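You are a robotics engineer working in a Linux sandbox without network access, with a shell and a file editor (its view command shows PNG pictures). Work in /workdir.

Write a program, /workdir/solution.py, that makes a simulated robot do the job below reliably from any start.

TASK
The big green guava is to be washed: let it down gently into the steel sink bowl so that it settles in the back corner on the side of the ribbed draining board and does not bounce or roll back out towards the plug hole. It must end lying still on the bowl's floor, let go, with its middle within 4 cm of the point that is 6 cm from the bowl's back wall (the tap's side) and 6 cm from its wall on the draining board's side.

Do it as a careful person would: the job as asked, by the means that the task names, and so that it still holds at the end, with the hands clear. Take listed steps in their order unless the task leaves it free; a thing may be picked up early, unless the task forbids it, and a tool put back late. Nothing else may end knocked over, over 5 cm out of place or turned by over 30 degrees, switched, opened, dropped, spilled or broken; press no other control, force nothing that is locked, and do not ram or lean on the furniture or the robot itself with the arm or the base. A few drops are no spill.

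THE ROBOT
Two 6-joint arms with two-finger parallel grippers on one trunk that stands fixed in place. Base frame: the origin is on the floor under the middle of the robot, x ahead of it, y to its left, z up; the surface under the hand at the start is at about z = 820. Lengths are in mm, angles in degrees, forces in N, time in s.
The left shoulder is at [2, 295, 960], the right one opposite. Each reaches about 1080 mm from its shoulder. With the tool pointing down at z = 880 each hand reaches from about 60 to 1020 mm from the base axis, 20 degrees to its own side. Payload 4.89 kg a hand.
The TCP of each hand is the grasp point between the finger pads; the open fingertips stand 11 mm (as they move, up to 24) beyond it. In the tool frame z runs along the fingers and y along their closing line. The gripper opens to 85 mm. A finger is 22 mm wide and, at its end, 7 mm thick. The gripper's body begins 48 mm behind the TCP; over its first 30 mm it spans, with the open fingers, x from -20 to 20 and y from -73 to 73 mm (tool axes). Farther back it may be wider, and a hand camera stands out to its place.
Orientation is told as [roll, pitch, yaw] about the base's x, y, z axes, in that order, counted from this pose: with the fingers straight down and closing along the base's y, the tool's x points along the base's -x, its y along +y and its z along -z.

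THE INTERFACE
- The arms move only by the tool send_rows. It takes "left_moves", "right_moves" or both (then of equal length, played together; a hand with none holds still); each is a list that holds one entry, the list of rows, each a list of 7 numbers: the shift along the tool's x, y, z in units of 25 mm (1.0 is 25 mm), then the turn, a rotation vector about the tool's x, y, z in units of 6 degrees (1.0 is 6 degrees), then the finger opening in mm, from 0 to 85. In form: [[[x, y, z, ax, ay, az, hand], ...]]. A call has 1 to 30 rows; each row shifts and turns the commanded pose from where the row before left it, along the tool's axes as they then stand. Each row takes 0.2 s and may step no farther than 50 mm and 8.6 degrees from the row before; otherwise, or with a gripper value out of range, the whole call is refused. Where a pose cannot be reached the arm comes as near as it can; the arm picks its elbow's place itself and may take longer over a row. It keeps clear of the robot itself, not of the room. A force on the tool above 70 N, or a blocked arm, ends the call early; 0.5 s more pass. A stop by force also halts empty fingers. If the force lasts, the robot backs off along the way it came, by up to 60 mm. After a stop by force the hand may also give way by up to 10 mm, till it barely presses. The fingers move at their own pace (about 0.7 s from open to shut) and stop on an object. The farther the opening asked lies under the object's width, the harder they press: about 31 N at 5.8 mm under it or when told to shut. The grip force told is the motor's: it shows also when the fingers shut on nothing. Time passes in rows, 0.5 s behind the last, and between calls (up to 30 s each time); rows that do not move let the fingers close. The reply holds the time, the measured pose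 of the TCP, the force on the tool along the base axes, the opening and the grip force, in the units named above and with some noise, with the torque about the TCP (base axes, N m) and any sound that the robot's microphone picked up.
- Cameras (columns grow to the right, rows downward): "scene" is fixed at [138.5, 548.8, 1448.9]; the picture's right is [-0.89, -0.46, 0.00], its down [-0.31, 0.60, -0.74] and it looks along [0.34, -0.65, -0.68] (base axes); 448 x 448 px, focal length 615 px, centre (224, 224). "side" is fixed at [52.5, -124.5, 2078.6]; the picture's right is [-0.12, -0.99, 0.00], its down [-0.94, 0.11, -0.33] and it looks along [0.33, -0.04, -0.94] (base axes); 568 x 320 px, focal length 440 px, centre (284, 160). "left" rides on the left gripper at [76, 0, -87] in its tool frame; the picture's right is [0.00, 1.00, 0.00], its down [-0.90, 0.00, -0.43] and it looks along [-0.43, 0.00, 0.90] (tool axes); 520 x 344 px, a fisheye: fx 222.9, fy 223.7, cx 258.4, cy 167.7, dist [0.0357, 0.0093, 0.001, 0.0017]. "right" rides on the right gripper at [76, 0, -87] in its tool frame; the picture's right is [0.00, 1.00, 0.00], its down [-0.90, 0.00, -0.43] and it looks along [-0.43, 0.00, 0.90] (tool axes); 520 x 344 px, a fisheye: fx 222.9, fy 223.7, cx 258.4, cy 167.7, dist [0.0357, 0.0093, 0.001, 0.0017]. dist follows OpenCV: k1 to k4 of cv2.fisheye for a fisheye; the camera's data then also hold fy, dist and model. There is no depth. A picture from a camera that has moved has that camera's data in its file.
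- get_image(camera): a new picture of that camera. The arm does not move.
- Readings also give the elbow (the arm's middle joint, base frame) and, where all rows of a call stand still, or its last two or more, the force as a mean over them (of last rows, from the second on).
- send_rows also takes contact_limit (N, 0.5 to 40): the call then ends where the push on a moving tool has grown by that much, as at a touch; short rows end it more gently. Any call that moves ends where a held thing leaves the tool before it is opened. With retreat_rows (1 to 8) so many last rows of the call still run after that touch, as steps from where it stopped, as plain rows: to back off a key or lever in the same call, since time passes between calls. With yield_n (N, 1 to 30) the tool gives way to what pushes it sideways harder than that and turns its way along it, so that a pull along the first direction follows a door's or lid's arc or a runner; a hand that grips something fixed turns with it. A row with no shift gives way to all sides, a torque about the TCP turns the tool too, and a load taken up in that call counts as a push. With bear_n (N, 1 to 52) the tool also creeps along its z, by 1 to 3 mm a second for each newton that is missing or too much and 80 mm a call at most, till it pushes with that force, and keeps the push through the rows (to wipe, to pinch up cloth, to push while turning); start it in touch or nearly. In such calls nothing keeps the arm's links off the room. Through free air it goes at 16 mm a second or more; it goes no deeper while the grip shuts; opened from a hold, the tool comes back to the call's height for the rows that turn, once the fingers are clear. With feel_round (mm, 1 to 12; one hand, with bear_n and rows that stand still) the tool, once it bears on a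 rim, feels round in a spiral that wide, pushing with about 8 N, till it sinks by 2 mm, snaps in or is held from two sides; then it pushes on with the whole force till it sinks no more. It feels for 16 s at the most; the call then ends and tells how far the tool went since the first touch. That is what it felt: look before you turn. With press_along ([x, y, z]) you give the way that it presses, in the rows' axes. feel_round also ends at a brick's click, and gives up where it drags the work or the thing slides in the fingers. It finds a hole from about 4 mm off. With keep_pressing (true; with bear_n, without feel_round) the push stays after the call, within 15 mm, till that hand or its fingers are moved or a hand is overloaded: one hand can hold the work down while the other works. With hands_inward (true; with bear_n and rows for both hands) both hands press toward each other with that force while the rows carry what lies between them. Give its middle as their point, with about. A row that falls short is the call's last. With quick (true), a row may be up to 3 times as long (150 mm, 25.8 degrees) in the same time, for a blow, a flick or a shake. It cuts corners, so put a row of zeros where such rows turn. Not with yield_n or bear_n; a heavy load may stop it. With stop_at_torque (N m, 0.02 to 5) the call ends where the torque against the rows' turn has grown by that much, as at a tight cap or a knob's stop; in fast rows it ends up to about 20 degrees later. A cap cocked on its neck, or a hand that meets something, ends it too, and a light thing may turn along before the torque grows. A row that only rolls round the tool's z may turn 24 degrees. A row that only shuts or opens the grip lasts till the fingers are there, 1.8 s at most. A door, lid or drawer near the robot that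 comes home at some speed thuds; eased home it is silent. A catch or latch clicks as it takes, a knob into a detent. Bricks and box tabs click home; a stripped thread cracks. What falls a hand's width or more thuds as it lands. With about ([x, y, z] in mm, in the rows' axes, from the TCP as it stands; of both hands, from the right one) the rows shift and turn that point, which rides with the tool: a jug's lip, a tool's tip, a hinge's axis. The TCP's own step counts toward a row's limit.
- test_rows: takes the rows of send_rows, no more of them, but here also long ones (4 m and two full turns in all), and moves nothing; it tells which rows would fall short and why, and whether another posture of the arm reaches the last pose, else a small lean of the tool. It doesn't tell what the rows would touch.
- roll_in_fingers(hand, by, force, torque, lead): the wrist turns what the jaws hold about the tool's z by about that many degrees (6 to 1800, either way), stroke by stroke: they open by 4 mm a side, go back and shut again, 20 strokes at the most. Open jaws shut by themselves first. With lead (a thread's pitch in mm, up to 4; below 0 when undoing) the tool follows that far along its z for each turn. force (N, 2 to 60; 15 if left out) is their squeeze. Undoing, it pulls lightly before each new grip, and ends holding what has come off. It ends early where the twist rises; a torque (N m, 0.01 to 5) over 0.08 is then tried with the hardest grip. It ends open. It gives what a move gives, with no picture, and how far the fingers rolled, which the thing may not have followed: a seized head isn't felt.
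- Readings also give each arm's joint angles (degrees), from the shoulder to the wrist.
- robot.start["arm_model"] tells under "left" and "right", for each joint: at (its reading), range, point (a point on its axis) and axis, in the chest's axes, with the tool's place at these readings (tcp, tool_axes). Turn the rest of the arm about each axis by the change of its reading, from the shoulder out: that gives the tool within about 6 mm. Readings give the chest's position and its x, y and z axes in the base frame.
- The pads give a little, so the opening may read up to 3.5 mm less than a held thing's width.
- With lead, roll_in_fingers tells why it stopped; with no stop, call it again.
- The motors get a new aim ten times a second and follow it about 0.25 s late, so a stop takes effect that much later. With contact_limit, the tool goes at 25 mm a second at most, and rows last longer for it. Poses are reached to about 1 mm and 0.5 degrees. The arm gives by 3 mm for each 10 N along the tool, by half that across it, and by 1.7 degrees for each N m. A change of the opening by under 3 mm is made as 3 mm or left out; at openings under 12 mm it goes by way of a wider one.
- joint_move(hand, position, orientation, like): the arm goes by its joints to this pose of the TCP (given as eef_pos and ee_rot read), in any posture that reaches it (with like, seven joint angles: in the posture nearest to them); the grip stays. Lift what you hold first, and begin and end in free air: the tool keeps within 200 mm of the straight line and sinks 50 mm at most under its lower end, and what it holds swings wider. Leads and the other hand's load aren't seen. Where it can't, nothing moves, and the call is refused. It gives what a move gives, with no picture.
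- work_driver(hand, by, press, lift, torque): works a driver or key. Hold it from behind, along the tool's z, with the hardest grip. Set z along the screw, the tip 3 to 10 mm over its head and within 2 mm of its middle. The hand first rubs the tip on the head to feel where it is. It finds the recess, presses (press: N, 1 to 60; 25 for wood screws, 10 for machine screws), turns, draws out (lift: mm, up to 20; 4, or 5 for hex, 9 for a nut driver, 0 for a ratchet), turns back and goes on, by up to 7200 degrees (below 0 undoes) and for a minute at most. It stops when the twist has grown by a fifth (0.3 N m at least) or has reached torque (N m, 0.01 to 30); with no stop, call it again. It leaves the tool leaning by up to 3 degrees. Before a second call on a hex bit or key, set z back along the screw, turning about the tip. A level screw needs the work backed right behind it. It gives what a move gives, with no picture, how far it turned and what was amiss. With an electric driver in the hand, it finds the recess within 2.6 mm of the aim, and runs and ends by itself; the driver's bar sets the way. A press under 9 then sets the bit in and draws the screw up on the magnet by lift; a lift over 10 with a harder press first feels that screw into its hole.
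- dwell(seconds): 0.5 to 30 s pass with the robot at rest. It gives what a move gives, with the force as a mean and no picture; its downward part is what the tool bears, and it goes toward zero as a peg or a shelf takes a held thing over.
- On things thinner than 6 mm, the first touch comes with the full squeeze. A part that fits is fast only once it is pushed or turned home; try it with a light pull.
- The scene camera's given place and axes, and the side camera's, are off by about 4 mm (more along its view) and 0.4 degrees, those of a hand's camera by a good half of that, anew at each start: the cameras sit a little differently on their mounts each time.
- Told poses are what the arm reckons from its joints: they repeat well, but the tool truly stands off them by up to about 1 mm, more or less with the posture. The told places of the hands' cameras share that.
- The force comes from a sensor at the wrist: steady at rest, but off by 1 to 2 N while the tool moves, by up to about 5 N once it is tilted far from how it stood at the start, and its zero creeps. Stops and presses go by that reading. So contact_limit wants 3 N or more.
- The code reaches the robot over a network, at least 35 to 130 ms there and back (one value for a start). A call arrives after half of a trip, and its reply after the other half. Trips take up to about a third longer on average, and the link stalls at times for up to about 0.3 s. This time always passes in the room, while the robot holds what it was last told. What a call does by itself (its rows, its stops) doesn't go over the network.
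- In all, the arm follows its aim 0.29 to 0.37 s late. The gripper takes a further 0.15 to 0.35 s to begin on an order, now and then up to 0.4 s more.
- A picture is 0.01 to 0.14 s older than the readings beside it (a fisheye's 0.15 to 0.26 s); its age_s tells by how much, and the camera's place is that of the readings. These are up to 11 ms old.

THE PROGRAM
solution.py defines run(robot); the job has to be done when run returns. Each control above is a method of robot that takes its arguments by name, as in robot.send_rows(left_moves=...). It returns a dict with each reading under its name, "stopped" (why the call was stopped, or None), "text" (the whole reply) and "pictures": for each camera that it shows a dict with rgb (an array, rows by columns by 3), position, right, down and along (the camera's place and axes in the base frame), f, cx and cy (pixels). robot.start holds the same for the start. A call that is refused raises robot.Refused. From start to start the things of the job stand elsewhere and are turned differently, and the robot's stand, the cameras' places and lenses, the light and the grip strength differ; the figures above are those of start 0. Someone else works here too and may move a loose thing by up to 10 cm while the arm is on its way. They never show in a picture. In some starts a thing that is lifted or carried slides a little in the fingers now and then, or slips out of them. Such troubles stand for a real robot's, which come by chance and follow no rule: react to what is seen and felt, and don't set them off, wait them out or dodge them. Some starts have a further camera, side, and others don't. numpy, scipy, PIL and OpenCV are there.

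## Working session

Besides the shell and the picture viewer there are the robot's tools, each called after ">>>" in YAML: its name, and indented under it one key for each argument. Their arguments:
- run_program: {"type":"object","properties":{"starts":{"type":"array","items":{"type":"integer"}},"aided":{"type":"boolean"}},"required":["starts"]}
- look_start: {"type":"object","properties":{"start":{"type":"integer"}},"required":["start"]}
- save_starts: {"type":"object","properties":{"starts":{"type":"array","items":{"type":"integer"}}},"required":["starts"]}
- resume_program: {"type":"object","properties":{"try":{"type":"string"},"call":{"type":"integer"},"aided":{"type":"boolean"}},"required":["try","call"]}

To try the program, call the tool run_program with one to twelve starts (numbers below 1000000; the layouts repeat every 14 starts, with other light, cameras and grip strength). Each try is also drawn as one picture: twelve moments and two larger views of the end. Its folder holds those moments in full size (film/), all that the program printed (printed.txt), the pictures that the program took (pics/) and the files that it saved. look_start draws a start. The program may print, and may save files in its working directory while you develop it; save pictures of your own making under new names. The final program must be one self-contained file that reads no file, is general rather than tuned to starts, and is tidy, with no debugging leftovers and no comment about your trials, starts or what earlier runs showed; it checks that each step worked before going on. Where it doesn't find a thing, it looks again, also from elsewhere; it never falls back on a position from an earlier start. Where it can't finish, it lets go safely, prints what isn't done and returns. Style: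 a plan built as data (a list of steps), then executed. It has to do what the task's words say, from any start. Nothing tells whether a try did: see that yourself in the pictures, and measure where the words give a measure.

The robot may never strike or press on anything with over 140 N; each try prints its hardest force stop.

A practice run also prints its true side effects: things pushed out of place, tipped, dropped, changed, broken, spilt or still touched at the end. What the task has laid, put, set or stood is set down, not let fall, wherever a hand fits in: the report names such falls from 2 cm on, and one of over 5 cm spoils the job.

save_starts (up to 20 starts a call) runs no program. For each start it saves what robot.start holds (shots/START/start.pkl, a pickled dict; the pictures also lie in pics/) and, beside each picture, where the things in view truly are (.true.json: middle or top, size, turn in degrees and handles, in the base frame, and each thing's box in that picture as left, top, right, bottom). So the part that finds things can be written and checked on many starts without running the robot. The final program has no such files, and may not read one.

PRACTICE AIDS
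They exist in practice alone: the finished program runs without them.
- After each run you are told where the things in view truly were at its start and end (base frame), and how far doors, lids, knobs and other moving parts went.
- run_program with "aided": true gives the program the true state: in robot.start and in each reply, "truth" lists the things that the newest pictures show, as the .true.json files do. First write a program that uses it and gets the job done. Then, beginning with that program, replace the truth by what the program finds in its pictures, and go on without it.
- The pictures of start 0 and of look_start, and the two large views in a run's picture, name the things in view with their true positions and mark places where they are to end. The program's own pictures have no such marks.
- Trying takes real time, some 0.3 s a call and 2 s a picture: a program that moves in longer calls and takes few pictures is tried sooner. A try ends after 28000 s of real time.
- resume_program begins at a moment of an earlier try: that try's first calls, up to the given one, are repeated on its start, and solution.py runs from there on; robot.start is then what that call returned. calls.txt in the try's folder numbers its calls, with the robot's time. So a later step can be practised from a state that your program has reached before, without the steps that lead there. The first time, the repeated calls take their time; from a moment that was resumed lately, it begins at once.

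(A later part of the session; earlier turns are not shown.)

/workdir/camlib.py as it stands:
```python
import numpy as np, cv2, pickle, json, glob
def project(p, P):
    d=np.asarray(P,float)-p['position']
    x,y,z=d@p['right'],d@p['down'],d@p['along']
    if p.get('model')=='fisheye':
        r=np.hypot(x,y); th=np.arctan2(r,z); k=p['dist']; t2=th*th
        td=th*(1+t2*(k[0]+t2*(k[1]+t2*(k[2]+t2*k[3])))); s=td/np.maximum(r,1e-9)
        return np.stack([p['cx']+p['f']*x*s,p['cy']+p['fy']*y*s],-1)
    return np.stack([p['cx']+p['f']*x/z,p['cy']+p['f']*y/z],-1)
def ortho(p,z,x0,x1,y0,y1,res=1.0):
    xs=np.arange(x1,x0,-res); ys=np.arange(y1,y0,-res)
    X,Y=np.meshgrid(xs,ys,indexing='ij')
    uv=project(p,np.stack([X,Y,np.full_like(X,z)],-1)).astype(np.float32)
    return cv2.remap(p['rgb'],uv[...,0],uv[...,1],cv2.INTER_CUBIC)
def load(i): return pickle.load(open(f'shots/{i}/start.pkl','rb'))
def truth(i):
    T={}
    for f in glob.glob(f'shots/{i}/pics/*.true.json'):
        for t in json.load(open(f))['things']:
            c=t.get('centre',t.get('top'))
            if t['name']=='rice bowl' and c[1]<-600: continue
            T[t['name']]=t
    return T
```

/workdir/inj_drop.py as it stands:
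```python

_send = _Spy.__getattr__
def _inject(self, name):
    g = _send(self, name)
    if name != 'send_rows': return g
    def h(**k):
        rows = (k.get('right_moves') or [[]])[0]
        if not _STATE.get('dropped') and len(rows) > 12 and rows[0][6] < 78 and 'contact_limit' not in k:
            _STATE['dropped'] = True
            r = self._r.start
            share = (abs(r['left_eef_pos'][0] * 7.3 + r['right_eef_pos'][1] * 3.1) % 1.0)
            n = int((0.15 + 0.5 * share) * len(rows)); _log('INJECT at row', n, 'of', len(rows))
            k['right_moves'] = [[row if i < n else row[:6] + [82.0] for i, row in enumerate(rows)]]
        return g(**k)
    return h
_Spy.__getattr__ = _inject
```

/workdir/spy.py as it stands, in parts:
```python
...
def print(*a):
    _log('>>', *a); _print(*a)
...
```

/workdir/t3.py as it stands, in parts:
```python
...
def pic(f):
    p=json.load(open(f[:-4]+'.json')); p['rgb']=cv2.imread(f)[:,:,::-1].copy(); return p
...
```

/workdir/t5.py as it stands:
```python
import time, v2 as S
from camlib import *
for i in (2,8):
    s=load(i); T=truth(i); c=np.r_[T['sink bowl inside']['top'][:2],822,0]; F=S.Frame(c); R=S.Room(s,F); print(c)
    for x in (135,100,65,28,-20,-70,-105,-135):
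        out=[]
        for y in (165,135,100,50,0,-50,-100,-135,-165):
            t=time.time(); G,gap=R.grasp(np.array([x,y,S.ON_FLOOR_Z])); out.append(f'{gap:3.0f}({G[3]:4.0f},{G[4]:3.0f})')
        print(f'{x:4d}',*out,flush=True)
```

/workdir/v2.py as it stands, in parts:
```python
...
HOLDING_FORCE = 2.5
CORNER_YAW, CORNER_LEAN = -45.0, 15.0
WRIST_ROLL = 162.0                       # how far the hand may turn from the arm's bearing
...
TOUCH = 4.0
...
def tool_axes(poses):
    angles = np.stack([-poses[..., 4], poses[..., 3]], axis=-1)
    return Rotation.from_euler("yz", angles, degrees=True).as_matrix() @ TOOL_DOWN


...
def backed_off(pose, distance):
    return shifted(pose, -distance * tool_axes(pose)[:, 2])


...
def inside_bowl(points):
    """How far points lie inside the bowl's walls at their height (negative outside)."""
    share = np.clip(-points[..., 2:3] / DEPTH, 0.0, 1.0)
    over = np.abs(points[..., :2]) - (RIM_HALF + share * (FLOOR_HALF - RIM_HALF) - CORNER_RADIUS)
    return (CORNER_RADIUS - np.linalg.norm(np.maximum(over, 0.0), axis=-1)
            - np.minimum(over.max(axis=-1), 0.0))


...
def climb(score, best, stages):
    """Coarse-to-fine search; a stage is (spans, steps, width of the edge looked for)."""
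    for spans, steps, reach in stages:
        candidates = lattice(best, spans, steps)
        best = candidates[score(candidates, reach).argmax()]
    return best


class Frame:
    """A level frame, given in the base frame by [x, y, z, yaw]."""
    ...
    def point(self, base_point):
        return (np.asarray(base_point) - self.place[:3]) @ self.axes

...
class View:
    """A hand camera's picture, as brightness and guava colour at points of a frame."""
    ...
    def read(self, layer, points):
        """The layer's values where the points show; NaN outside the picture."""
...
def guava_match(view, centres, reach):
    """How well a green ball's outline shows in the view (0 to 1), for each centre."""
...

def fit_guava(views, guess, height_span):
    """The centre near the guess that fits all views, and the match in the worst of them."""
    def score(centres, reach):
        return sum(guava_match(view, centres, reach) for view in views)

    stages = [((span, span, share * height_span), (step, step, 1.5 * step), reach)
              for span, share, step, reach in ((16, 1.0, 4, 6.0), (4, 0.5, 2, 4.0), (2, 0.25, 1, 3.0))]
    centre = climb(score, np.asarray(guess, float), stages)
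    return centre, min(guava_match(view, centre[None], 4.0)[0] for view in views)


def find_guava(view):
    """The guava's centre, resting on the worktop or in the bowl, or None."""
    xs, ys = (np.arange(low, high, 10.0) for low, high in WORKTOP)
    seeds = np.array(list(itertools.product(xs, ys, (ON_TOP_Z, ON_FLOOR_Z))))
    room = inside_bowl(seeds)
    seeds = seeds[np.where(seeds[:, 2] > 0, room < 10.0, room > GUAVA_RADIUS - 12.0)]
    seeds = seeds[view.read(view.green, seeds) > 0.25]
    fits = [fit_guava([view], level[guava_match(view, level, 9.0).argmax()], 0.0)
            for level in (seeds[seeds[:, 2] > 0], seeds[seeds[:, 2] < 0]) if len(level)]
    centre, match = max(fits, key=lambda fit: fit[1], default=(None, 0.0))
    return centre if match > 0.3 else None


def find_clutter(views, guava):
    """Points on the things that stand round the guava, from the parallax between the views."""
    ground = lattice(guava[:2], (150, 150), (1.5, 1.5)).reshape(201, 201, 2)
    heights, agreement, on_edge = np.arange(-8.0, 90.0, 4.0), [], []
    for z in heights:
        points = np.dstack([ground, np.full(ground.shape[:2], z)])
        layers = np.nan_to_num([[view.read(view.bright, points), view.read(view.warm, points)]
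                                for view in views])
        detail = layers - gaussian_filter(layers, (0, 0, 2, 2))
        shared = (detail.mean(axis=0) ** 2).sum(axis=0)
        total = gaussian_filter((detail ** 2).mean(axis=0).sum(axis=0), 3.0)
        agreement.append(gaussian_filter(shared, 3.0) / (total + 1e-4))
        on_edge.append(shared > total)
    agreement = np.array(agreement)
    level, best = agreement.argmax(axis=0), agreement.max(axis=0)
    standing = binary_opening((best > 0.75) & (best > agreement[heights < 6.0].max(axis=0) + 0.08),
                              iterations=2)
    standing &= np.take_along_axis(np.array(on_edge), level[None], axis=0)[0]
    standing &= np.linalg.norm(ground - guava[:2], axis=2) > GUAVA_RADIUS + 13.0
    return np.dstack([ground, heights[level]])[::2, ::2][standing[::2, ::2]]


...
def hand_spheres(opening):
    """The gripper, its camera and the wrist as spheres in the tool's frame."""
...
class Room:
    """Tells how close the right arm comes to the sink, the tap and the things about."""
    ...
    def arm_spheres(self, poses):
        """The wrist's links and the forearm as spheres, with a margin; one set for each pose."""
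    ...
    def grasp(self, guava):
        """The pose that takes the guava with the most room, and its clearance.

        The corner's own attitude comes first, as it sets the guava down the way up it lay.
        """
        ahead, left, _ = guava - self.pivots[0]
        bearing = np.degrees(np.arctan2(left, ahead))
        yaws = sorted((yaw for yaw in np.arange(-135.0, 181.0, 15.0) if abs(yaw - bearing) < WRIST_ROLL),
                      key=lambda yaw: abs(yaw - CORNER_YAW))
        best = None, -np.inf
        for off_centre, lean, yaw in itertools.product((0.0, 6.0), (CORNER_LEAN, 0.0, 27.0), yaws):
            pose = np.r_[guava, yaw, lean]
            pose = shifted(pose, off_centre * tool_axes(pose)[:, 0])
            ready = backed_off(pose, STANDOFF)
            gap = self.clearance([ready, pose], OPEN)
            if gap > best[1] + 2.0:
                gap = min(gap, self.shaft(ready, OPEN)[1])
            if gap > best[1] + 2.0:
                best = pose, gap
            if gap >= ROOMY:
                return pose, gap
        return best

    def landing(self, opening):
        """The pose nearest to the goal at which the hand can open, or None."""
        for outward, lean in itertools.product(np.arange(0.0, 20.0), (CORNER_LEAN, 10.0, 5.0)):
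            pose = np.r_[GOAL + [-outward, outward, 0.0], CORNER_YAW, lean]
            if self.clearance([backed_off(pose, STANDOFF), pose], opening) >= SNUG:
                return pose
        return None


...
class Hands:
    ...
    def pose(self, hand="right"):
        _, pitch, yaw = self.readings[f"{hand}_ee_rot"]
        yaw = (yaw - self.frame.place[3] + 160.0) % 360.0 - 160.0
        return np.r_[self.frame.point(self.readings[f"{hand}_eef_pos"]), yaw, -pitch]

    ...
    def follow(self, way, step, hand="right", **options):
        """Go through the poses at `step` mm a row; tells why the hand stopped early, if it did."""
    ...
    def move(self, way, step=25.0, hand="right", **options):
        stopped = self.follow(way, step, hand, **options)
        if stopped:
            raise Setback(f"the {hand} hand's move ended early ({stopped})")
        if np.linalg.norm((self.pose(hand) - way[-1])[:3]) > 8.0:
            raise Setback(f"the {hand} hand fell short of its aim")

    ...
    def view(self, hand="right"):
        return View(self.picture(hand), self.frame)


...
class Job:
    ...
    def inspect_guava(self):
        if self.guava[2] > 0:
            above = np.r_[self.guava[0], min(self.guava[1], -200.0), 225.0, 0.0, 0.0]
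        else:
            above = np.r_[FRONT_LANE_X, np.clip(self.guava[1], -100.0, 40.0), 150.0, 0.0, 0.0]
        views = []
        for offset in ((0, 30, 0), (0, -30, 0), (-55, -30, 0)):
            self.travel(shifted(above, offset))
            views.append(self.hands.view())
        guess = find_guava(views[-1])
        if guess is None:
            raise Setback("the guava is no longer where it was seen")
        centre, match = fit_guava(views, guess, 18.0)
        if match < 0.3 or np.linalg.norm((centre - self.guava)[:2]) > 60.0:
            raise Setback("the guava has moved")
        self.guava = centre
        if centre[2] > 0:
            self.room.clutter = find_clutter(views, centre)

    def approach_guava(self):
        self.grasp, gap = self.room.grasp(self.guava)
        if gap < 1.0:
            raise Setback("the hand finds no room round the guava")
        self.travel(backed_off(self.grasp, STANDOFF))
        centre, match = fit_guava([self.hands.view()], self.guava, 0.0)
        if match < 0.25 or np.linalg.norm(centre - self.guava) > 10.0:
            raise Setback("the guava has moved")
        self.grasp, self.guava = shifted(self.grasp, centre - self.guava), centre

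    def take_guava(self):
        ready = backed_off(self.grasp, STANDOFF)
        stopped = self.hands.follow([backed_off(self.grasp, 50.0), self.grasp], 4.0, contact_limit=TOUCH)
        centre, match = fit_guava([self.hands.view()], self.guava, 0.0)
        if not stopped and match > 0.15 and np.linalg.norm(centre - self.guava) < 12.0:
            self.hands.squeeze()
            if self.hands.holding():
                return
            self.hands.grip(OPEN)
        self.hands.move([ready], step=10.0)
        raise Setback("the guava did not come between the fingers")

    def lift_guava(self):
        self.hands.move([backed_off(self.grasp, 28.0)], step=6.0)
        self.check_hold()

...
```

```bash
cd /workdir && for n in 19 23 25; do echo == $n; sed -n '/INJECT/,$p' runs/009_start$n/log.txt | grep -v route | grep -v 'send_ R [37] ' | head -30 | cut -c1-135; done; for n in 20 22 26 27 28; do echo == $n; sed -n '/INJECT/,$p' runs/009_start$n/log.txt | grep -E 'fit_guava|grasp|stopped|>>' | cut -c1-135; done
```

```text
== 19
INJECT at row 15 of 26
22 send_ R 26 cmd 82.0 t 40.6 [ 109.9 -143.7  -73.2] [-0.1, -10.1, -45.4] F [-0.1, 0.0, 0.3] w 82.4 0.2 [  -6.    2. -136.]  heard: thu
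>> Could not carry it to the corner: the guava has left the fingers.
23 send_ R 4 cmd 85.0 t 42.2 [ 110.  -143.7  -73.2] [-0.1, -10.1, -45.4] F [-0.2, 0.0, 0.0] w 85.1 0.1 [  -6.    2. -136.] 
24 send_ R 14 cmd 85.0 t 45.8 [ -52.  -133.2  217.9] [0.1, -0.4, -0.2] F [0.0, -0.6, -0.1] w 85.1 0.2 [  -6.    2. -136.] 
25 image right None true [  -6.    2. -136.]
      find_guava [  -9.    1. -135.] 0.0s
26 send_ R 8 cmd 85.0 t 48.5 [-85.5  29.3 147.5] [0.0, 0.1, -0.3] F [-0.5, -0.1, 0.5] w 85.1 0.0 [  -6.    2. -136.] 
27 image right None true [  -6.    2. -136.]
29 image right None true [  -6.    2. -136.]
31 image right None true [  -6.    2. -136.]
      find_guava [  -7.    2. -135.] 0.0s
      fit_guava ([  -3.     3.  -145.5], 0.82) 0.1s
      grasp ([  -3.     3.  -145.5  -45.    15. ], 9.83) 0.5s
32 send_ R 18 cmd 85.0 t 56.8 [-13.6  13.4 -84.9] [0.0, -14.8, -45.4] F [-0.1, -0.2, 0.9] w 85.1 0.2 [  -6.    2. -136.] 
33 image right None true [  -6.    2. -136.]
      fit_guava ([  -1.    -6.  -145.5], 0.64) 0.0s
34 send_ R 18 cmd 85.0 t 61.4 [  -2.5   -8.1 -142.9] [0.1, -14.8, -45.4] F [0.2, 0.2, 0.3] w 85.1 0.1 [  -6.    3. -136.] stopped in ro
35 image right None true [  -6.    3. -136.]
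      fit_guava ([   0.   -11.  -145.5], 0.54) 0.0s
>> Could not take the guava: the guava did not come between the fingers.
37 send_ R 14 cmd 85.0 t 67.3 [ -52.3 -133.5  217.3] [0.1, -0.1, -0.6] F [0.1, -0.2, -0.5] w 85.1 0.0 [  -6.    3. -136.] 
38 image right None true [  -6.    3. -136.]
      find_guava [  -8.    2. -135.] 0.0s
39 send_ R 8 cmd 85.0 t 69.8 [-84.3  30.6 148.1] [0.1, -0.2, -0.6] F [0.3, -0.4, 0.4] w 85.1 0.0 [  -6.    3. -136.] 
40 image right None true [  -6.    3. -136.]
42 image right None true [  -6.    3. -136.]
44 image right None true [  -6.    3. -136.]
      find_guava [  -7.    2. -135.] 0.0s
      fit_guava ([  -2.    3. -147.], 0.83) 0.1s
== 23
INJECT at row 16 of 27
23 send_ R 27 cmd 82.0 t 39.9 [ 104.6 -141.5  -73.1] [0.0, -14.8, -44.8] F [0.7, 0.1, -0.4] w 82.1 0.1 [-141.  -74. -135.]  heard: thud
>> Could not carry it to the corner: the guava has left the fingers.
24 send_ R 4 cmd 85.0 t 41.5 [ 104.5 -141.5  -73.1] [0.0, -14.8, -44.8] F [0.8, 0.1, -0.2] w 85.3 0.1 [-141.  -74. -135.] 
25 send_ R 14 cmd 85.0 t 45.0 [ -55.5 -132.1  219.8] [0.1, -0.1, 0.5] F [0.6, 0.3, -0.7] w 85.3 0.1 [-141.  -74. -135.] 
26 image right None true [-141.  -74. -135.]
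      find_guava [-143.  -75. -135.] 0.0s
27 send_ R 5 cmd 85.0 t 46.8 [-89.8 -48.1 149.4] [-0.2, 0.0, -0.1] F [0.6, -0.1, 0.3] w 85.3 0.1 [-141.  -74. -135.] 
28 image right None true [-141.  -74. -135.]
30 image right None true [-141.  -74. -135.]
32 image right None true [-141.  -74. -135.]
      find_guava [-142.  -74. -135.] 0.0s
      fit_guava ([-139.  -74. -147.], 0.52) 0.0s
      grasp ([-139.  -74. -147.  165.   15.], 8.33) 1.0s
33 send_ R 30 cmd 85.0 t 57.6 [-127.6  -80.8   35.6] [-0.3, -15.0, 165.1] F [0.6, -0.5, -0.4] w 85.3 0.0 [-141.  -74. -135.] 
34 send_ R 8 cmd 85.0 t 59.9 [-127.1  -80.3  -83.2] [-0.3, -15.0, 165.1] F [0.0, 0.2, -0.2] w 85.3 0.1 [-141.  -74. -135.] 
35 image right None true [-141.  -74. -135.]
      fit_guava ([-151.  -57. -147.], 0.48) 0.0s
>> Could not approach the guava: the guava has moved.
36 send_ R 28 cmd 85.0 t 66.3 [ -54.3 -132.5  220.1] [0.0, 0.0, 0.0] F [0.2, -0.4, -0.9] w 85.3 0.1 [-141.  -74. -135.] 
37 image right None true [-141.  -74. -135.]
      find_guava [-142.  -74. -135.] 0.0s
38 send_ R 5 cmd 85.0 t 68.2 [-91.  -46.  149.9] [-0.2, 0.0, 0.1] F [0.2, 0.3, 0.4] w 85.3 0.0 [-141.  -74. -135.] 
39 image right None true [-141.  -74. -135.]
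41 image right None true [-141.  -74. -135.]
43 image right None true [-141.  -74. -135.]
      find_guava [-142.  -75. -135.] 0.0s
      fit_guava ([-139.  -74. -147.], 0.53) 0.1s
      grasp ([-139.  -74. -147.  165.   15.], 8.33) 0.9s
44 send_ R 30 cmd 85.0 t 78.9 [-127.6  -80.4   36. ] [-0.2, -15.6, 165.1] F [1.0, -0.3, -0.6] w 85.3 0.0 [-141.  -74. -135.] 
== 25
INJECT at row 18 of 30
23 send_ R 30 cmd 82.0 t 43.0 [ 106.9 -139.7  -30.6] [-0.1, -15.0, -45.0] F [0.2, 0.8, 0.7] w 82.0 0.1 [  46.  -38. -137.]  heard: thud
>> Could not carry it to the corner: the guava has left the fingers.
25 send_ R 4 cmd 85.0 t 46.2 [ 107.  -139.6  -71.2] [0.3, -15.3, -45.1] F [0.3, 0.3, -0.1] w 84.8 0.1 [  46.  -38. -137.] 
26 send_ R 14 cmd 85.0 t 49.6 [ -52.2 -130.1  220. ] [0.0, 0.3, -0.2] F [-0.2, 0.1, 0.1] w 84.8 0.0 [  46.  -38. -137.] 
27 image right None true [  46.  -38. -137.]
      find_guava [  46.  -40. -135.] 0.0s
28 send_ R 6 cmd 85.0 t 51.6 [-87.1  -9.8 150.4] [-0.1, 0.2, -0.2] F [-0.2, -0.3, 0.4] w 84.8 0.1 [  46.  -38. -137.] 
29 image right None true [  46.  -38. -137.]
31 image right None true [  46.  -38. -137.]
33 image right None true [  46.  -38. -137.]
      find_guava [  44.  -39. -135.] 0.0s
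      fit_guava ([  50.   -39.  -142.5], 0.73) 0.1s
      grasp ([  50.   -39.  -142.5  120.    15. ], 12.83) 0.3s
34 send_ R 21 cmd 85.0 t 59.7 [ 55.2 -54.5 -80.4] [0.2, -15.2, 119.9] F [0.3, -0.6, 0.5] w 84.8 0.1 [  46.  -38. -137.] 
35 image right None true [  46.  -38. -137.]
      fit_guava ([  44.   -27.  -142.5], 0.57) 0.0s
>> Could not approach the guava: the guava has moved.
36 send_ R 21 cmd 85.0 t 64.6 [ -53.4 -129.   219.8] [0.0, -0.1, 0.0] F [0.8, 0.3, 0.0] w 84.8 0.1 [  46.  -38. -137.] 
37 image right None true [  46.  -38. -137.]
      find_guava [  45.  -41. -135.] 0.0s
38 send_ R 6 cmd 85.0 t 66.6 [-87.  -10.8 150. ] [-0.2, -0.1, 0.0] F [0.3, -0.2, 0.1] w 84.8 0.0 [  46.  -38. -137.] 
39 image right None true [  46.  -38. -137.]
41 image right None true [  46.  -38. -137.]
43 image right None true [  46.  -38. -137.]
      find_guava [  43.  -40. -135.] 0.0s
      fit_guava ([  51.  -39. -144.], 0.74) 0.1s
      grasp ([  51.  -39. -144.  120.   15.], 11.33) 0.5s
44 send_ R 21 cmd 85.0 t 74.9 [ 56.6 -52.2 -81.2] [-0.2, -15.2, 120.2] F [-0.6, -0.5, 0.5] w 84.8 0.1 [  46.  -38. -137.] 
45 image right None true [  46.  -38. -137.]
== 20
>> Could not carry it to the corner: the guava has left the fingers.
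      fit_guava ([-148. -316.   28.], 0.72) 0.1s
      grasp ([-148. -316.   28.  -45.   15.], 13.33) 0.0s
      fit_guava ([-144. -317.   28.], 0.76) 0.0s
      fit_guava ([-143. -317.   28.], 0.58) 0.0s
46 send_ R 30 cmd 65.8 t 92.0 [ 120.1 -153.1 -141. ] [-0.4, -15.0, -45.0] F [-0.6, 0.3, -2.3] w 70.3 10.9 [ 120. -152. -140.] stopped i
>> The guava lies still in the corner, 7 mm from its goal.
== 22
>> Could not carry it to the corner: the guava has left the fingers.
      fit_guava ([  37.    18.  -145.5], 0.74) 0.1s
      grasp ([  37.    18.  -145.5  -45.    15. ], 9.83) 0.3s
      fit_guava ([  35.    12.  -145.5], 0.62) 0.0s
      fit_guava ([  34.     7.  -145.5], 0.60) 0.0s
45 send_ R 5 cmd 70.2 t 92.8 [ 120.4 -155.7 -143. ] [0.1, -15.2, -45.2] F [0.3, -0.3, -2.2] w 72.8 12.1 [ 117. -152. -137.] stopped in 
>> The guava lies still in the corner, 7 mm from its goal.
== 26
>> Could not carry it to the corner: the guava has left the fingers.
      fit_guava ([  11.  150. -138.], 0.71) 0.1s
      grasp ([  11.  150. -138.   60.   15.], 17.33) 0.6s
      fit_guava ([  13.  153. -138.], 0.78) 0.0s
      fit_guava ([  12.  155. -138.], 0.68) 0.0s
46 send_ R 30 cmd 67.3 t 93.6 [ 116.2 -147.  -136.7] [0.3, -4.8, -44.7] F [0.5, 1.2, -2.8] w 72.0 15.6 [ 114. -145. -134.] stopped in r
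>> The guava lies still in the corner, 17 mm from its goal.
== 27
>> Could not carry it to the corner: the guava has left the fingers.
      fit_guava ([  80. -244.   37.], 0.76) 0.1s
      grasp ([  80. -244.   37.  -45.   15.], 22.33) 0.0s
      fit_guava ([  78. -242.   37.], 0.80) 0.0s
      fit_guava ([  80. -243.   37.], 0.73) 0.0s
42 send_ R 30 cmd 72.6 t 79.7 [ 122.  -150.8 -126.1] [-0.4, -14.9, -45.3] F [0.8, 0.6, -2.4] w 76.3 11.2 [ 128. -151. -133.] stopped in
44 send_ R 27 cmd 72.6 t 83.2 [ 119.1 -148.2 -126.3] [-0.4, -14.9, -45.3] F [0.7, 0.2, -2.8] w 76.3 10.6 [ 125. -148. -133.] stopped in
>> The guava lies still in the corner, 12 mm from its goal.
== 28
>> Could not carry it to the corner: the guava has left the fingers.
      fit_guava ([  90.  142. -141.], 0.70) 0.1s
      grasp ([  90.  142. -141.   45.   27.], 13.47) 1.0s
      fit_guava ([  93.  144. -141.], 0.76) 0.0s
      fit_guava ([  91.  148. -141.], 0.54) 0.0s
44 send_ R 30 cmd 70.4 t 96.0 [ 123.1 -151.8 -139.2] [0.0, -15.1, -44.6] F [-1.2, 0.6, -2.0] w 73.1 11.7 [ 123. -151. -135.] stopped in
>> The guava lies still in the corner, 17 mm from its goal.
```

```bash
cd /workdir && cat > t6.py <<'E'
from t3 import *
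def arr(s): return np.array([float(x) for x in re.findall(r'-?\d+\.?\d*',s)])
def episodes(pattern):
    for d in sorted(glob.glob(pattern)):
        n=int(d.split('start')[1]); T=truth(n%14); o=np.r_[T['sink bowl inside']['top'][:2],822]
        L=open(d+'/log.txt').read().split('\n')
        bs=[arr(l.split(']')[0]) for l in L if 'find_bowl [' in l][:2]; F=S.Frame(np.mean(bs,0))
        ims=[]; seen=set()
        for i,l in enumerate(L):
            m=re.match(r'(\d+) image right None true (\[.*\])',l)
            if m: ims.append((i,int(m[1]),F.point(arr(m[2])+o)))
        for i,l in enumerate(L):
            if ' grasp (' in l:
                before=[x for x in ims if x[0]<i][-3:]; after=[x for x in ims if x[0]>i][:2]
                key=tuple((before[0][2]/10).round())
                if key in seen or len(after)<2: continue
                seen.add(key)
                V=[S.View(pic(f'{d}/pics/{k:03d}_right.png'),F) for _,k,_ in before+after]
                yield d,V,after[0][2]
if __name__=='__main__':
  A=[];B=[];C=[];D=[]
  for d,V,g in episodes('runs/00[789]_*'):
    z0=S.ON_TOP_Z if g[2]>0 else S.ON_FLOOR_Z
    h,_=S.fit_guava(V[:3],np.r_[g[:2],z0],0); a,ma=S.fit_guava(V[3:4],h,0); b,mb=S.fit_guava(V[:4],h,12); c,mc=S.fit_guava(V[3:4],b,0); e,me=S.fit_guava(V[:4],h,0)
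    print(d[5:],g,'hover',h-g,'A',a-g,'B',b-g,'C',c-g,'D',e-g,f'{ma:.2f} {mb:.2f} {me:.2f}'); A.append(a-g);B.append(b-g);C.append(c-g);D.append(e-g)
  for X in (A,B,C,D): print(np.mean(X,0),np.std(X,0),np.abs(X).max(0))
E
python3 t6.py
```

```text
Traceback (most recent call last):
  File "/workdir/t6.py", line 22, in <module>
    for d,V,g in episodes('runs/00[789]_*'):
                 ~~~~~~~~^^^^^^^^^^^^^^^^^^
  File "/workdir/t6.py", line 18, in episodes
    V=[S.View(pic(f'{d}/pics/{k:03d}_right.png'),F) for _,k,_ in before+after]
              ~~~^^^^^^^^^^^^^^^^^^^^^^^^^^^^^^^
  File "/workdir/t3.py", line 6, in pic
    p=json.load(open(f[:-4]+'.json')); p['rgb']=cv2.imread(f)[:,:,::-1].copy(); return p
                ~~~~^^^^^^^^^^^^^^^^
FileNotFoundError: [Errno 2] No such file or directory: 'runs/007_start0/pics/016_right.json'
```

```bash
cd /workdir && ls runs/007_start0/pics | grep png | tr '\n' ' '; grep image runs/007_start0/log.txt | cut -d' ' -f1 | tr '\n' ' '; echo; ls runs/009_start19/pics | grep png | tr '\n' ' '; grep image runs/009_start19/log.txt | cut -d' ' -f1 | tr '\n' ' '
```

```text
000_left.png 000_right.png 000_scene.png 000_side.png 001_left.png 005_right.png 008_right.png 010_right.png 012_right.png 014_right.png 017_right.png 019_right.png 039_right.png 041_right.png 1 4 6 8 10 12 14 16 30 32 
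000_left.png 000_right.png 000_scene.png 000_side.png 002_left.png 006_right.png 009_right.png 011_right.png 013_right.png 016_right.png 018_right.png 021_right.png 032_right.png 034_right.png 036_right.png 039_right.png 042_right.png 044_right.png 048_right.png 051_right.png 053_right.png 055_right.png 058_right.png 060_right.png 063_right.png 065_right.png 067_right.png 070_right.png 072_right.png 075_right.png 077_right.png 079_right.png 082_right.png 084_right.png 087_right.png 089_right.png 091_right.png 094_right.png 096_right.png 099_right.png 101_right.png 103_right.png 106_right.png 108_right.png 110_right.png 113_right.png 115_right.png 117_right.png 120_right.png 122_right.png 124_right.png 126_right.png 129_right.png 2 5 7 9 11 13 15 17 25 27 29 31 33 35 38 40 42 44 46 48 50 52 54 56 58 60 62 64 66 68 70 72 74 76 78 80 82 84 86 88 90 92 94 96 98 100 102 104 106 
```

```bash
cd /workdir && python3 - <<'E'
s=open('t6.py').read()
s=s.replace("ims=[]; seen=set()","ims=[]; seen=set(); fs=sorted(glob.glob(d+'/pics/*_right.png'))[1:]")
s=s.replace("ims.append((i,int(m[1]),","ims.append((i,fs[len(ims)],").replace("pic(f'{d}/pics/{k:03d}_right.png')","pic(k)")
open('t6.py','w').write(s)
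E
python3 t6.py
```

```text
007_start0 [ -82.1 -316.4   37. ] hover [ 1. -2. -6.] A [ 3. -4. -6.] B [ 1.  -2.  -4.5] C [ 2.  -3.  -4.5] D [ 1. -2. -6.] 0.82 0.77 0.77
007_start12 [  99.6 -316.4   31. ] hover [-1. -4.  0.] A [-2. -1.  0.] B [ 0. -3. -3.] C [-1. -3. -3.] D [-1. -3.  0.] 0.73 0.68 0.68
007_start13 [   3.8 -328.8   28. ] hover [-2. -1.  3.] A [-2.  0.  3.] B [-1. -1.  0.] C [-1. -1.  0.] D [-2. -1.  3.] 0.87 0.76 0.74
007_start15 [ -90.1 -317.2   30. ] hover [-3. -2.  1.] A [-1. -1.  1.] B [-2.  -1.  -0.5] C [-1.  -1.  -0.5] D [-3. -1.  1.] 0.74 0.64 0.64
007_start18 [-132.4 -312.4   33. ] hover [-1.  1. -2.] A [ 1.  0. -2.] B [-1.   1.  -0.5] C [ 0.   1.  -0.5] D [-1.  1. -2.] 0.86 0.73 0.74
007_start21 [ -12.  -329.1   33. ] hover [ 1. -1. -2.] A [ 0. -2. -2.] B [ 0. -1. -2.] C [ 0. -2. -2.] D [ 0. -1. -2.] 0.88 0.74 0.74
007_start24 [  30.2 -269.6   30. ] hover [-3. -1.  1.] A [-2.  1.  1.] B [-2.  0. -2.] C [-1.  1. -2.] D [-3.  0.  1.] 0.76 0.64 0.63
007_start3 [-123.8 -331.6   34. ] hover [ 2. -4. -3.] A [ 2. -4. -3.] B [ 1.  -4.  -1.5] C [ 1.  -3.  -1.5] D [ 2. -4. -3.] 0.76 0.76 0.76
007_start5 [  10. -328.   32.] hover [-1. -4. -1.] A [ 0. -4. -1.] B [-1.  -4.   0.5] C [-1.  -3.   0.5] D [-1. -4. -1.] 0.71 0.70 0.71
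007_start6 [ -54.7 -311.6   33. ] hover [ 1. -4. -2.] A [ 1. -2. -2.] B [ 0.  -3.  -0.5] C [ 0.  -1.  -0.5] D [ 1. -3. -2.] 0.74 0.73 0.72
007_start8 [-146.5 -284.9   29. ] hover [-3.  2.  2.] A [-3.  4.  2.] B [-3.  2.  2.] C [-3.  4.  2.] D [-3.  2.  2.] 0.83 0.71 0.71
007_start9 [ -65.  -292.8   33. ] hover [ 2. -2. -2.] A [ 1. -2. -2.] B [ 2. -2. -2.] C [ 1. -2. -2.] D [ 2. -2. -2.] 0.80 0.62 0.62
008_start10 [  29.5 -272.9   33. ] hover [-1. -1. -2.] A [ 0. -1. -2.] B [ 0.  -1.  -3.5] C [ 0.  -1.  -3.5] D [-1. -1. -2.] 0.81 0.80 0.81
008_start11 [-147.4 -342.5   31. ] hover [-1.  1.  0.] A [1. 3. 0.] B [ 0.   1.  -1.5] C [ 1.   2.  -1.5] D [-1.  1.  0.] 0.81 0.79 0.78
008_start14 [ -79.8 -318.4   33. ] hover [-1. -2. -2.] A [-2.  1. -2.] B [-1. -1. -2.] C [-2.  1. -2.] D [-1. -1. -2.] 0.79 0.64 0.64
008_start16 [ -39.9 -309.5   30. ] hover [-3.  2.  1.] A [0. 2. 1.] B [-2.  2.  1.] C [0. 2. 1.] D [-2.  2.  1.] 0.74 0.61 0.61
008_start17 [-122.4 -328.9   30. ] hover [-2. -5.  1.] A [-3.  0.  1.] B [ 0. -4. -5.] C [ 0. -3. -5.] D [-2. -5.  1.] 0.80 0.77 0.58
008_start7 [ -11.7 -326.1   33. ] hover [ 1. -2. -2.] A [ 0. -3. -2.] B [ 0.  -2.  -0.5] C [-1.  -2.  -0.5] D [ 0. -2. -2.] 0.81 0.67 0.67
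009_start19 [  11.2 -329.4   33. ] hover [-1. -3. -2.] A [ 0. -2. -2.] B [ 0. -3. -5.] C [ 0. -3. -5.] D [-1. -3. -2.] 0.72 0.74 0.72
009_start19 [  -6.2    4.5 -134. ] hover [-1. -2. -1.] A [ 1. -3. -1.] B [-0.  -2.  -2.5] C [ 2.  -4.  -2.5] D [-0. -2. -1.] 0.72 0.68 0.70
009_start19 [  -6.2    5.5 -134. ] hover [-1. -3. -1.] A [ 1. -4. -1.] B [ 1. -4. -4.] C [ 2. -5. -4.] D [ 0. -3. -1.] 0.75 0.71 0.72
009_start20 [ -50.  -312.8   34. ] hover [-1. -1. -3.] A [ 1.  0. -3.] B [ 0.  -1.  -4.5] C [ 2.  -1.  -4.5] D [-1. -1. -3.] 0.71 0.67 0.68
009_start20 [-144.  -315.1   31. ] hover [-5. -1.  0.] A [-2.  0.  0.] B [-2.  -1.  -4.5] C [ 0.  -2.  -4.5] D [-4. -1.  0.] 0.72 0.71 0.65
009_start22 [-146.3 -280.7   30. ] hover [-3. -1.  1.] A [-3.  2.  1.] B [-2.   0.  -0.5] C [-2.   1.  -0.5] D [-3.  0.  1.] 0.82 0.67 0.68
009_start22 [  34.7   18.9 -138. ] hover [-3. -1.  3.] A [-3.  1.  3.] B [-1. -1.  0.] C [-1. -2.  0.] D [-3. -1.  3.] 0.79 0.74 0.73
009_start23 [ -61.6 -290.5   31. ] hover [-2. -4.  0.] A [-3. -1.  0.] B [-1.  -3.  -1.5] C [-2.  -1.  -1.5] D [-2. -3.  0.] 0.79 0.61 0.61
009_start23 [-136.2  -71.4 -135. ] hover [-5. -3.  0.] A [0. 4. 0.] B [ -3.   -3.  -10.5] C [-13.   14.  -10.5] D [-5. -3.  0.] 0.65 0.24 0.25
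009_start25 [-144.6 -340.9   31. ] hover [ 0. -1.  0.] A [0. 0. 0.] B [ 0. -1.  0.] C [0. 0. 0.] D [ 0. -1.  0.] 0.77 0.69 0.69
009_start25 [  48.4  -37.9 -137. ] hover [-3. -1.  2.] A [-2.  1.  2.] B [-2.   0.   0.5] C [-2.   2.   0.5] D [-2. -1.  2.] 0.60 0.55 0.55
009_start26 [  98.6 -318.    35. ] hover [ 2. -2. -4.] A [ 2. -3. -4.] B [ 1.  -2.  -2.5] C [ 1.  -2.  -2.5] D [ 2. -2. -4.] 0.78 0.75 0.74
009_start26 [  10.2  149.3 -133. ] hover [-1.  0. -2.] A [ 1.  2. -2.] B [-1.   0.  -0.5] C [ 1.   1.  -0.5] D [ 0.  0. -2.] 0.79 0.70 0.71
009_start27 [  -2.9 -329.6   32. ] hover [ 0. -2. -1.] A [ 0. -3. -1.] B [ 0. -2. -1.] C [ 0. -3. -1.] D [ 0. -2. -1.] 0.74 0.69 0.69
009_start27 [  80.9 -242.5   34. ] hover [ 1. -2. -3.] A [ 0. -3. -3.] B [-1.  -2.   1.5] C [-2.  -1.   1.5] D [ 0. -2. -3.] 0.79 0.76 0.73
009_start28 [ -81.  -316.4   32. ] hover [-2. -2. -1.] A [ 0.  0. -1.] B [-1.  -1.  -2.5] C [ 0.   0.  -2.5] D [-1. -1. -1.] 0.79 0.70 0.70
009_start28 [  89.6  143.  -136. ] hover [-4. -2.  1.] A [-2. -3.  1.] B [-2.  -2.  -0.5] C [-1.  -2.  -0.5] D [-3. -3.  1.] 0.82 0.69 0.69
[-0.4 -0.7 -0.7] [1.6 2.2 1.9] [3. 4. 6.]
[-0.7 -1.5 -1.8] [1.2 1.6 2.4] [ 3.   4.  10.5]
[-0.6 -0.6 -1.8] [2.5 3.2 2.4] [13.  14.  10.5]
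[-1.1 -1.5 -0.7] [1.7 1.6 1.9] [5. 5. 6.]
```

```bash
cd /workdir && cat > t7.py <<'E'
import v2 as S
from camlib import *
from scipy.spatial.distance import cdist
np.set_printoptions(precision=1,suppress=True,linewidth=200)
def gaps(R,sph):
    c,r=sph[:,:3],sph[:,3]; room,z=S.inside_bowl(c),c[:,2]
    g=np.where(z>0,np.hypot(np.maximum(room,0),z),room)-r
    t=(cdist(c,R.tap[:,:3])-R.tap[:,3]).min(1)-r
    return f'{g.min():5.1f}[{g.argmin():2d}] tap {t.min():4.0f}'
for i in (3,0,4,5,9,8):
    s=load(i); T=truth(i); c=np.r_[T['sink bowl inside']['top'][:2],822,0]; F=S.Frame(c); R=S.Room(s,F); print(c,R.landing(81.),R.landing(85.))
    for lean in (0,5,10,15,20):
        p=np.array([121,-151,-140,-45,lean],float); h=S.hand_spheres(81.); h=np.c_[h[:,:3]@S.tool_axes(p).T+p[:3],h[:,3]]
        print('  ',lean,'hand',gaps(R,h),'arm',gaps(R,R.arm_spheres(p[None])[0]),'| ready arm',gaps(R,R.arm_spheres(S.backed_off(p,70)[None])[0]))
E
python3 t7.py; grep landing runs/00[79]*/log.txt | cut -c6-80
```

```text
[510.  21. 822.   0.] [ 122. -152. -135.  -45.   15.] [ 121. -151. -135.  -45.   15.]
   0 hand  -1.2[ 7] tap   78 arm  25.0[ 6] tap  111 | ready arm  95.0[ 6] tap  105
   5 hand   1.1[ 7] tap   83 arm  19.9[ 6] tap  117 | ready arm  89.7[ 6] tap   85
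   10 hand   3.5[ 7] tap   91 arm  13.5[ 6] tap  109 | ready arm  82.6[ 6] tap   68
   15 hand   5.8[ 7] tap   84 arm   5.9[ 6] tap  103 | ready arm  73.8[ 6] tap   56
   20 hand   8.1[ 7] tap   76 arm  -3.8[ 6] tap  100 | ready arm  63.2[ 6] tap   50
[510.  71. 822.   0.] [ 122. -152. -135.  -45.   15.] [ 121. -151. -135.  -45.   15.]
   0 hand  -1.2[ 7] tap   78 arm  25.4[ 6] tap  112 | ready arm  95.1[ 6] tap  108
   5 hand   1.1[ 7] tap   83 arm  20.6[ 6] tap  117 | ready arm  90.4[ 6] tap   88
   10 hand   3.5[ 7] tap   91 arm  14.7[ 6] tap  111 | ready arm  84.2[ 6] tap   71
   15 hand   5.8[ 7] tap   84 arm   7.4[ 6] tap  105 | ready arm  75.7[ 6] tap   58
   20 hand   8.1[ 7] tap   76 arm  -1.3[ 6] tap  101 | ready arm  65.7[ 6] tap   51
[510. 120. 822.   0.] [ 122. -152. -135.  -45.   15.] [ 121. -151. -135.  -45.   15.]
   0 hand  -1.2[ 7] tap   78 arm  25.5[ 6] tap  112 | ready arm  95.1[ 6] tap  110
   5 hand   1.1[ 7] tap   83 arm  21.1[ 6] tap  117 | ready arm  91.0[ 6] tap   90
   10 hand   3.5[ 7] tap   91 arm  15.8[ 6] tap  113 | ready arm  85.3[ 6] tap   73
   15 hand   5.8[ 7] tap   84 arm   9.1[ 6] tap  106 | ready arm  77.3[ 6] tap   60
   20 hand   8.1[ 7] tap   76 arm   1.0[ 6] tap  102 | ready arm  67.9[ 6] tap   52
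[560.  21. 822.   0.] [ 122. -152. -135.  -45.   15.] [ 121. -151. -135.  -45.   15.]
   0 hand  -1.2[ 7] tap   78 arm  25.0[ 6] tap  110 | ready arm  95.1[ 6] tap  104
   5 hand   1.1[ 7] tap   83 arm  19.8[ 6] tap  117 | ready arm  89.8[ 6] tap   84
   10 hand   3.5[ 7] tap   91 arm  13.1[ 6] tap  109 | ready arm  82.6[ 6] tap   67
   15 hand   5.8[ 7] tap   84 arm   4.9[ 6] tap  102 | ready arm  73.1[ 6] tap   55
   20 hand   8.1[ 7] tap   76 arm  -4.7[ 6] tap  100 | ready arm  62.2[ 6] tap   49
[560.  71. 822.   0.] [ 122. -152. -135.  -45.   15.] [ 121. -151. -135.  -45.   15.]
   0 hand  -1.2[ 7] tap   78 arm  25.0[ 6] tap  111 | ready arm  95.2[ 6] tap  107
   5 hand   1.1[ 7] tap   83 arm  20.3[ 6] tap  117 | ready arm  90.3[ 6] tap   87
   10 hand   3.5[ 7] tap   91 arm  14.2[ 6] tap  111 | ready arm  83.7[ 6] tap   70
   15 hand   5.8[ 7] tap   84 arm   6.6[ 6] tap  104 | ready arm  74.8[ 6] tap   57
   20 hand   8.1[ 7] tap   76 arm  -2.4[ 6] tap  101 | ready arm  64.4[ 6] tap   50
[560. 121. 822.   0.] [ 122. -152. -135.  -45.   15.] [ 121. -151. -135.  -45.   15.]
   0 hand  -1.2[ 7] tap   78 arm  25.1[ 6] tap  112 | ready arm  95.2[ 6] tap  109
   5 hand   1.1[ 7] tap   83 arm  20.9[ 6] tap  117 | ready arm  90.9[ 6] tap   89
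   10 hand   3.5[ 7] tap   91 arm  15.3[ 6] tap  112 | ready arm  84.8[ 6] tap   72
   15 hand   5.8[ 7] tap   84 arm   8.3[ 6] tap  105 | ready arm  77.0[ 6] tap   59
   20 hand   8.1[ 7] tap   76 arm  -0.1[ 6] tap  102 | ready arm  66.7[ 6] tap   51
007_start0/log.txt:      landing [ 122. -152. -135.  -45.   15.] 0.0s
007_start12/log.txt:      landing [ 122. -152. -135.  -45.   15.] 0.0s
007_start13/log.txt:      landing [ 122. -152. -135.  -45.   15.] 0.0s
007_start15/log.txt:      landing [ 121. -151. -135.  -45.   15.] 0.0s
007_start18/log.txt:      landing [ 122. -152. -135.  -45.   15.] 0.0s
007_start21/log.txt:      landing [ 121. -151. -135.  -45.   15.] 0.0s
007_start24/log.txt:      landing [ 121. -151. -135.  -45.   15.] 0.0s
007_start3/log.txt:      landing [ 122. -152. -135.  -45.   15.] 0.0s
007_start5/log.txt:      landing [ 122. -152. -135.  -45.   15.] 0.0s
007_start6/log.txt:      landing [ 122. -152. -135.  -45.   15.] 0.0s
007_start8/log.txt:      landing [ 122. -152. -135.  -45.   15.] 0.0s
007_start9/log.txt:      landing [ 122. -152. -135.  -45.   15.] 0.0s
009_start19/log.txt:      landing [ 119. -149. -135.  -45.   10.] 0.1s
009_start20/log.txt:      landing [ 119. -149. -135.  -45.   10.] 0.1s
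009_start20/log.txt:      landing [ 122. -152. -135.  -45.   15.] 0.0s
009_start22/log.txt:      landing [ 121. -151. -135.  -45.   15.] 0.0s
009_start22/log.txt:      landing [ 121. -151. -135.  -45.   15.] 0.0s
009_start23/log.txt:      landing [ 122. -152. -135.  -45.   15.] 0.0s
009_start25/log.txt:      landing [ 121. -151. -135.  -45.   15.] 0.0s
009_start26/log.txt:      landing [ 117. -147. -135.  -45.    5.] 0.1s
009_start26/log.txt:      landing [ 117. -147. -135.  -45.    5.] 0.1s
009_start27/log.txt:      landing [ 118. -148. -135.  -45.   10.] 0.1s
009_start27/log.txt:      landing [ 121. -151. -135.  -45.   15.] 0.0s
009_start28/log.txt:      landing [ 121. -151. -135.  -45.   15.] 0.0s
009_start28/log.txt:      landing [ 121. -151. -135.  -45.   15.] 0.0s
```

```bash
cd /workdir && python3 - <<'E'
s=open('v2.py').read()
def rep(a,b):
    global s
    assert s.count(a)==1,(s.count(a),a)
    s=s.replace(a,b)
rep("CORNER_YAW, CORNER_LEAN = -45.0, 15.0","CORNER_YAW, CORNER_LEAN = -45.0, 10.0")
rep("(CORNER_LEAN, 0.0, 27.0), yaws","(CORNER_LEAN, 0.0, 18.0, 27.0), yaws")
rep("(CORNER_LEAN, 10.0, 5.0))","(CORNER_LEAN, 0.0))")
rep('''    return np.dstack([ground, heights[level]])[::2, ::2][standing[::2, ::2]]
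''','''    points = np.dstack([ground, heights[level]])[::2, ::2][standing[::2, ::2]]
    return points[inside_bowl(points) < -20.0]
''')
a=s.index('def fit_guava('); b=s.index('def find_guava(')
s=s[:a]+'''def fit_guava(views, guess):
    """The centre near the guess and at its height that fits all views; the worst view's match."""
    def score(centres, reach):
        return sum(guava_match(view, centres, reach) for view in views)

    stages = (((16, 16, 0), (4, 4, 1), 6.0), ((4, 4, 0), (2, 2, 1), 4.0), ((2, 2, 0), (1, 1, 1), 3.0))
    centre = climb(score, guess, stages)
    return centre, min(guava_match(view, centre[None], 4.0)[0] for view in views)


'''+s[b:]
rep("9.0).argmax()], 0.0)","9.0).argmax()])")
rep("fit_guava(views, guess, 18.0)","fit_guava(views, guess)")
rep('''        centre, match = fit_guava([self.hands.view()], self.guava, 0.0)
        if match < 0.25 or np.linalg.norm(centre - self.guava) > 10.0:''','''        centre, match = fit_guava([self.hands.view()], self.guava)
        if match < 0.25 or np.linalg.norm(centre - self.guava) > 12.0:''')
rep('''        stopped = self.hands.follow([backed_off(self.grasp, 50.0), self.grasp], 4.0, contact_limit=TOUCH)
        centre, match = fit_guava([self.hands.view()], self.guava, 0.0)
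        if not stopped and match > 0.15 and np.linalg.norm(centre - self.guava) < 12.0:''','''        self.hands.follow([backed_off(self.grasp, 50.0), self.grasp], 4.0, contact_limit=TOUCH)
        centre, match = fit_guava([self.hands.view()], self.guava)
        if match > 0.15 and np.linalg.norm(centre - self.hands.pose()[:3]) < 14.0:''')
rep("self.hands.move([backed_off(self.grasp, 28.0)], step=6.0)","self.hands.move([backed_off(self.hands.pose(), 28.0)], step=6.0)")
open('v2.py','w').write(s)
E
python3 t5.py | head -9; cat v2.py spy.py inj_drop.py > solution.py
```

```text
[510.  21. 822.   0.]
 135  -1(  45, 27)   6(  30, 18)  19(   0, 27)  13( -15, 27)  13( -15, 27)   7(  15, 10)  10( -15, 10)   8( -30, 10)  -4( -45, 18)
 100   8(  60, 18)  13(  30, 27)  16(  15, 18)  13( -15, 18)  19( -30, 27)  13(  60, 10)  13( -15, 10)  19( -45, 10)   7( -75, 10)
  65   8(  60, 18)  18(  45, 18)  20(  15, 18)  20( -15, 18)  16( -45, 18)  13(  60, 10)  13( -15, 10)  19( -45, 10)  12( -90, 10)
  28  13(  75, 27)  16(  45, 18)  17(  30, 10)  21( -15, 10)  20( -45, 18)  13( -15, 10)  14( -45, 10)  19( -45, 10)  12( -90, 10)
 -20  14(  75, 18)  19(  45, 10)  16( -15, 10)  16( -45, 10)  20( -45, 10)  21( -45, 10)  21( -45, 10)  19( -45, 10)  12( -90, 10)
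 -70  12(  90, 10)  15(  45, 10)  15( -45, 10)  15( -45, 10)  15( -45, 10)  15( -45, 10)  15( -45, 10)  15( -45, 10)  12( -90, 10)
-105   8( 120, 10)  15( 135, 10)  19( 135, 10)  19( 135, 10)  19( 135, 10)  19( 135, 10)  15( 135, 10)  14(-120, 27)   8(-120, 10)
-135  -1( 135, 27)   8( 150, 10)  12( 180, 10)  12( 180, 10)  12( 180, 10)  12( 180, 10)  12( 180, 10)  -1( 180, 10) -14(-120, 27)Traceback (most recent call last):
  File "/workdir/t5.py", line 9, in <module>
    print(f'{x:4d}',*out,flush=True)
    ~~~~~^^^^^^^^^^^^^^^^^^^^^^^^^^^
BrokenPipeError: [Errno 32] Broken pipe
Exception ignored on flushing sys.stdout:
BrokenPipeError: [Errno 32] Broken pipe
```

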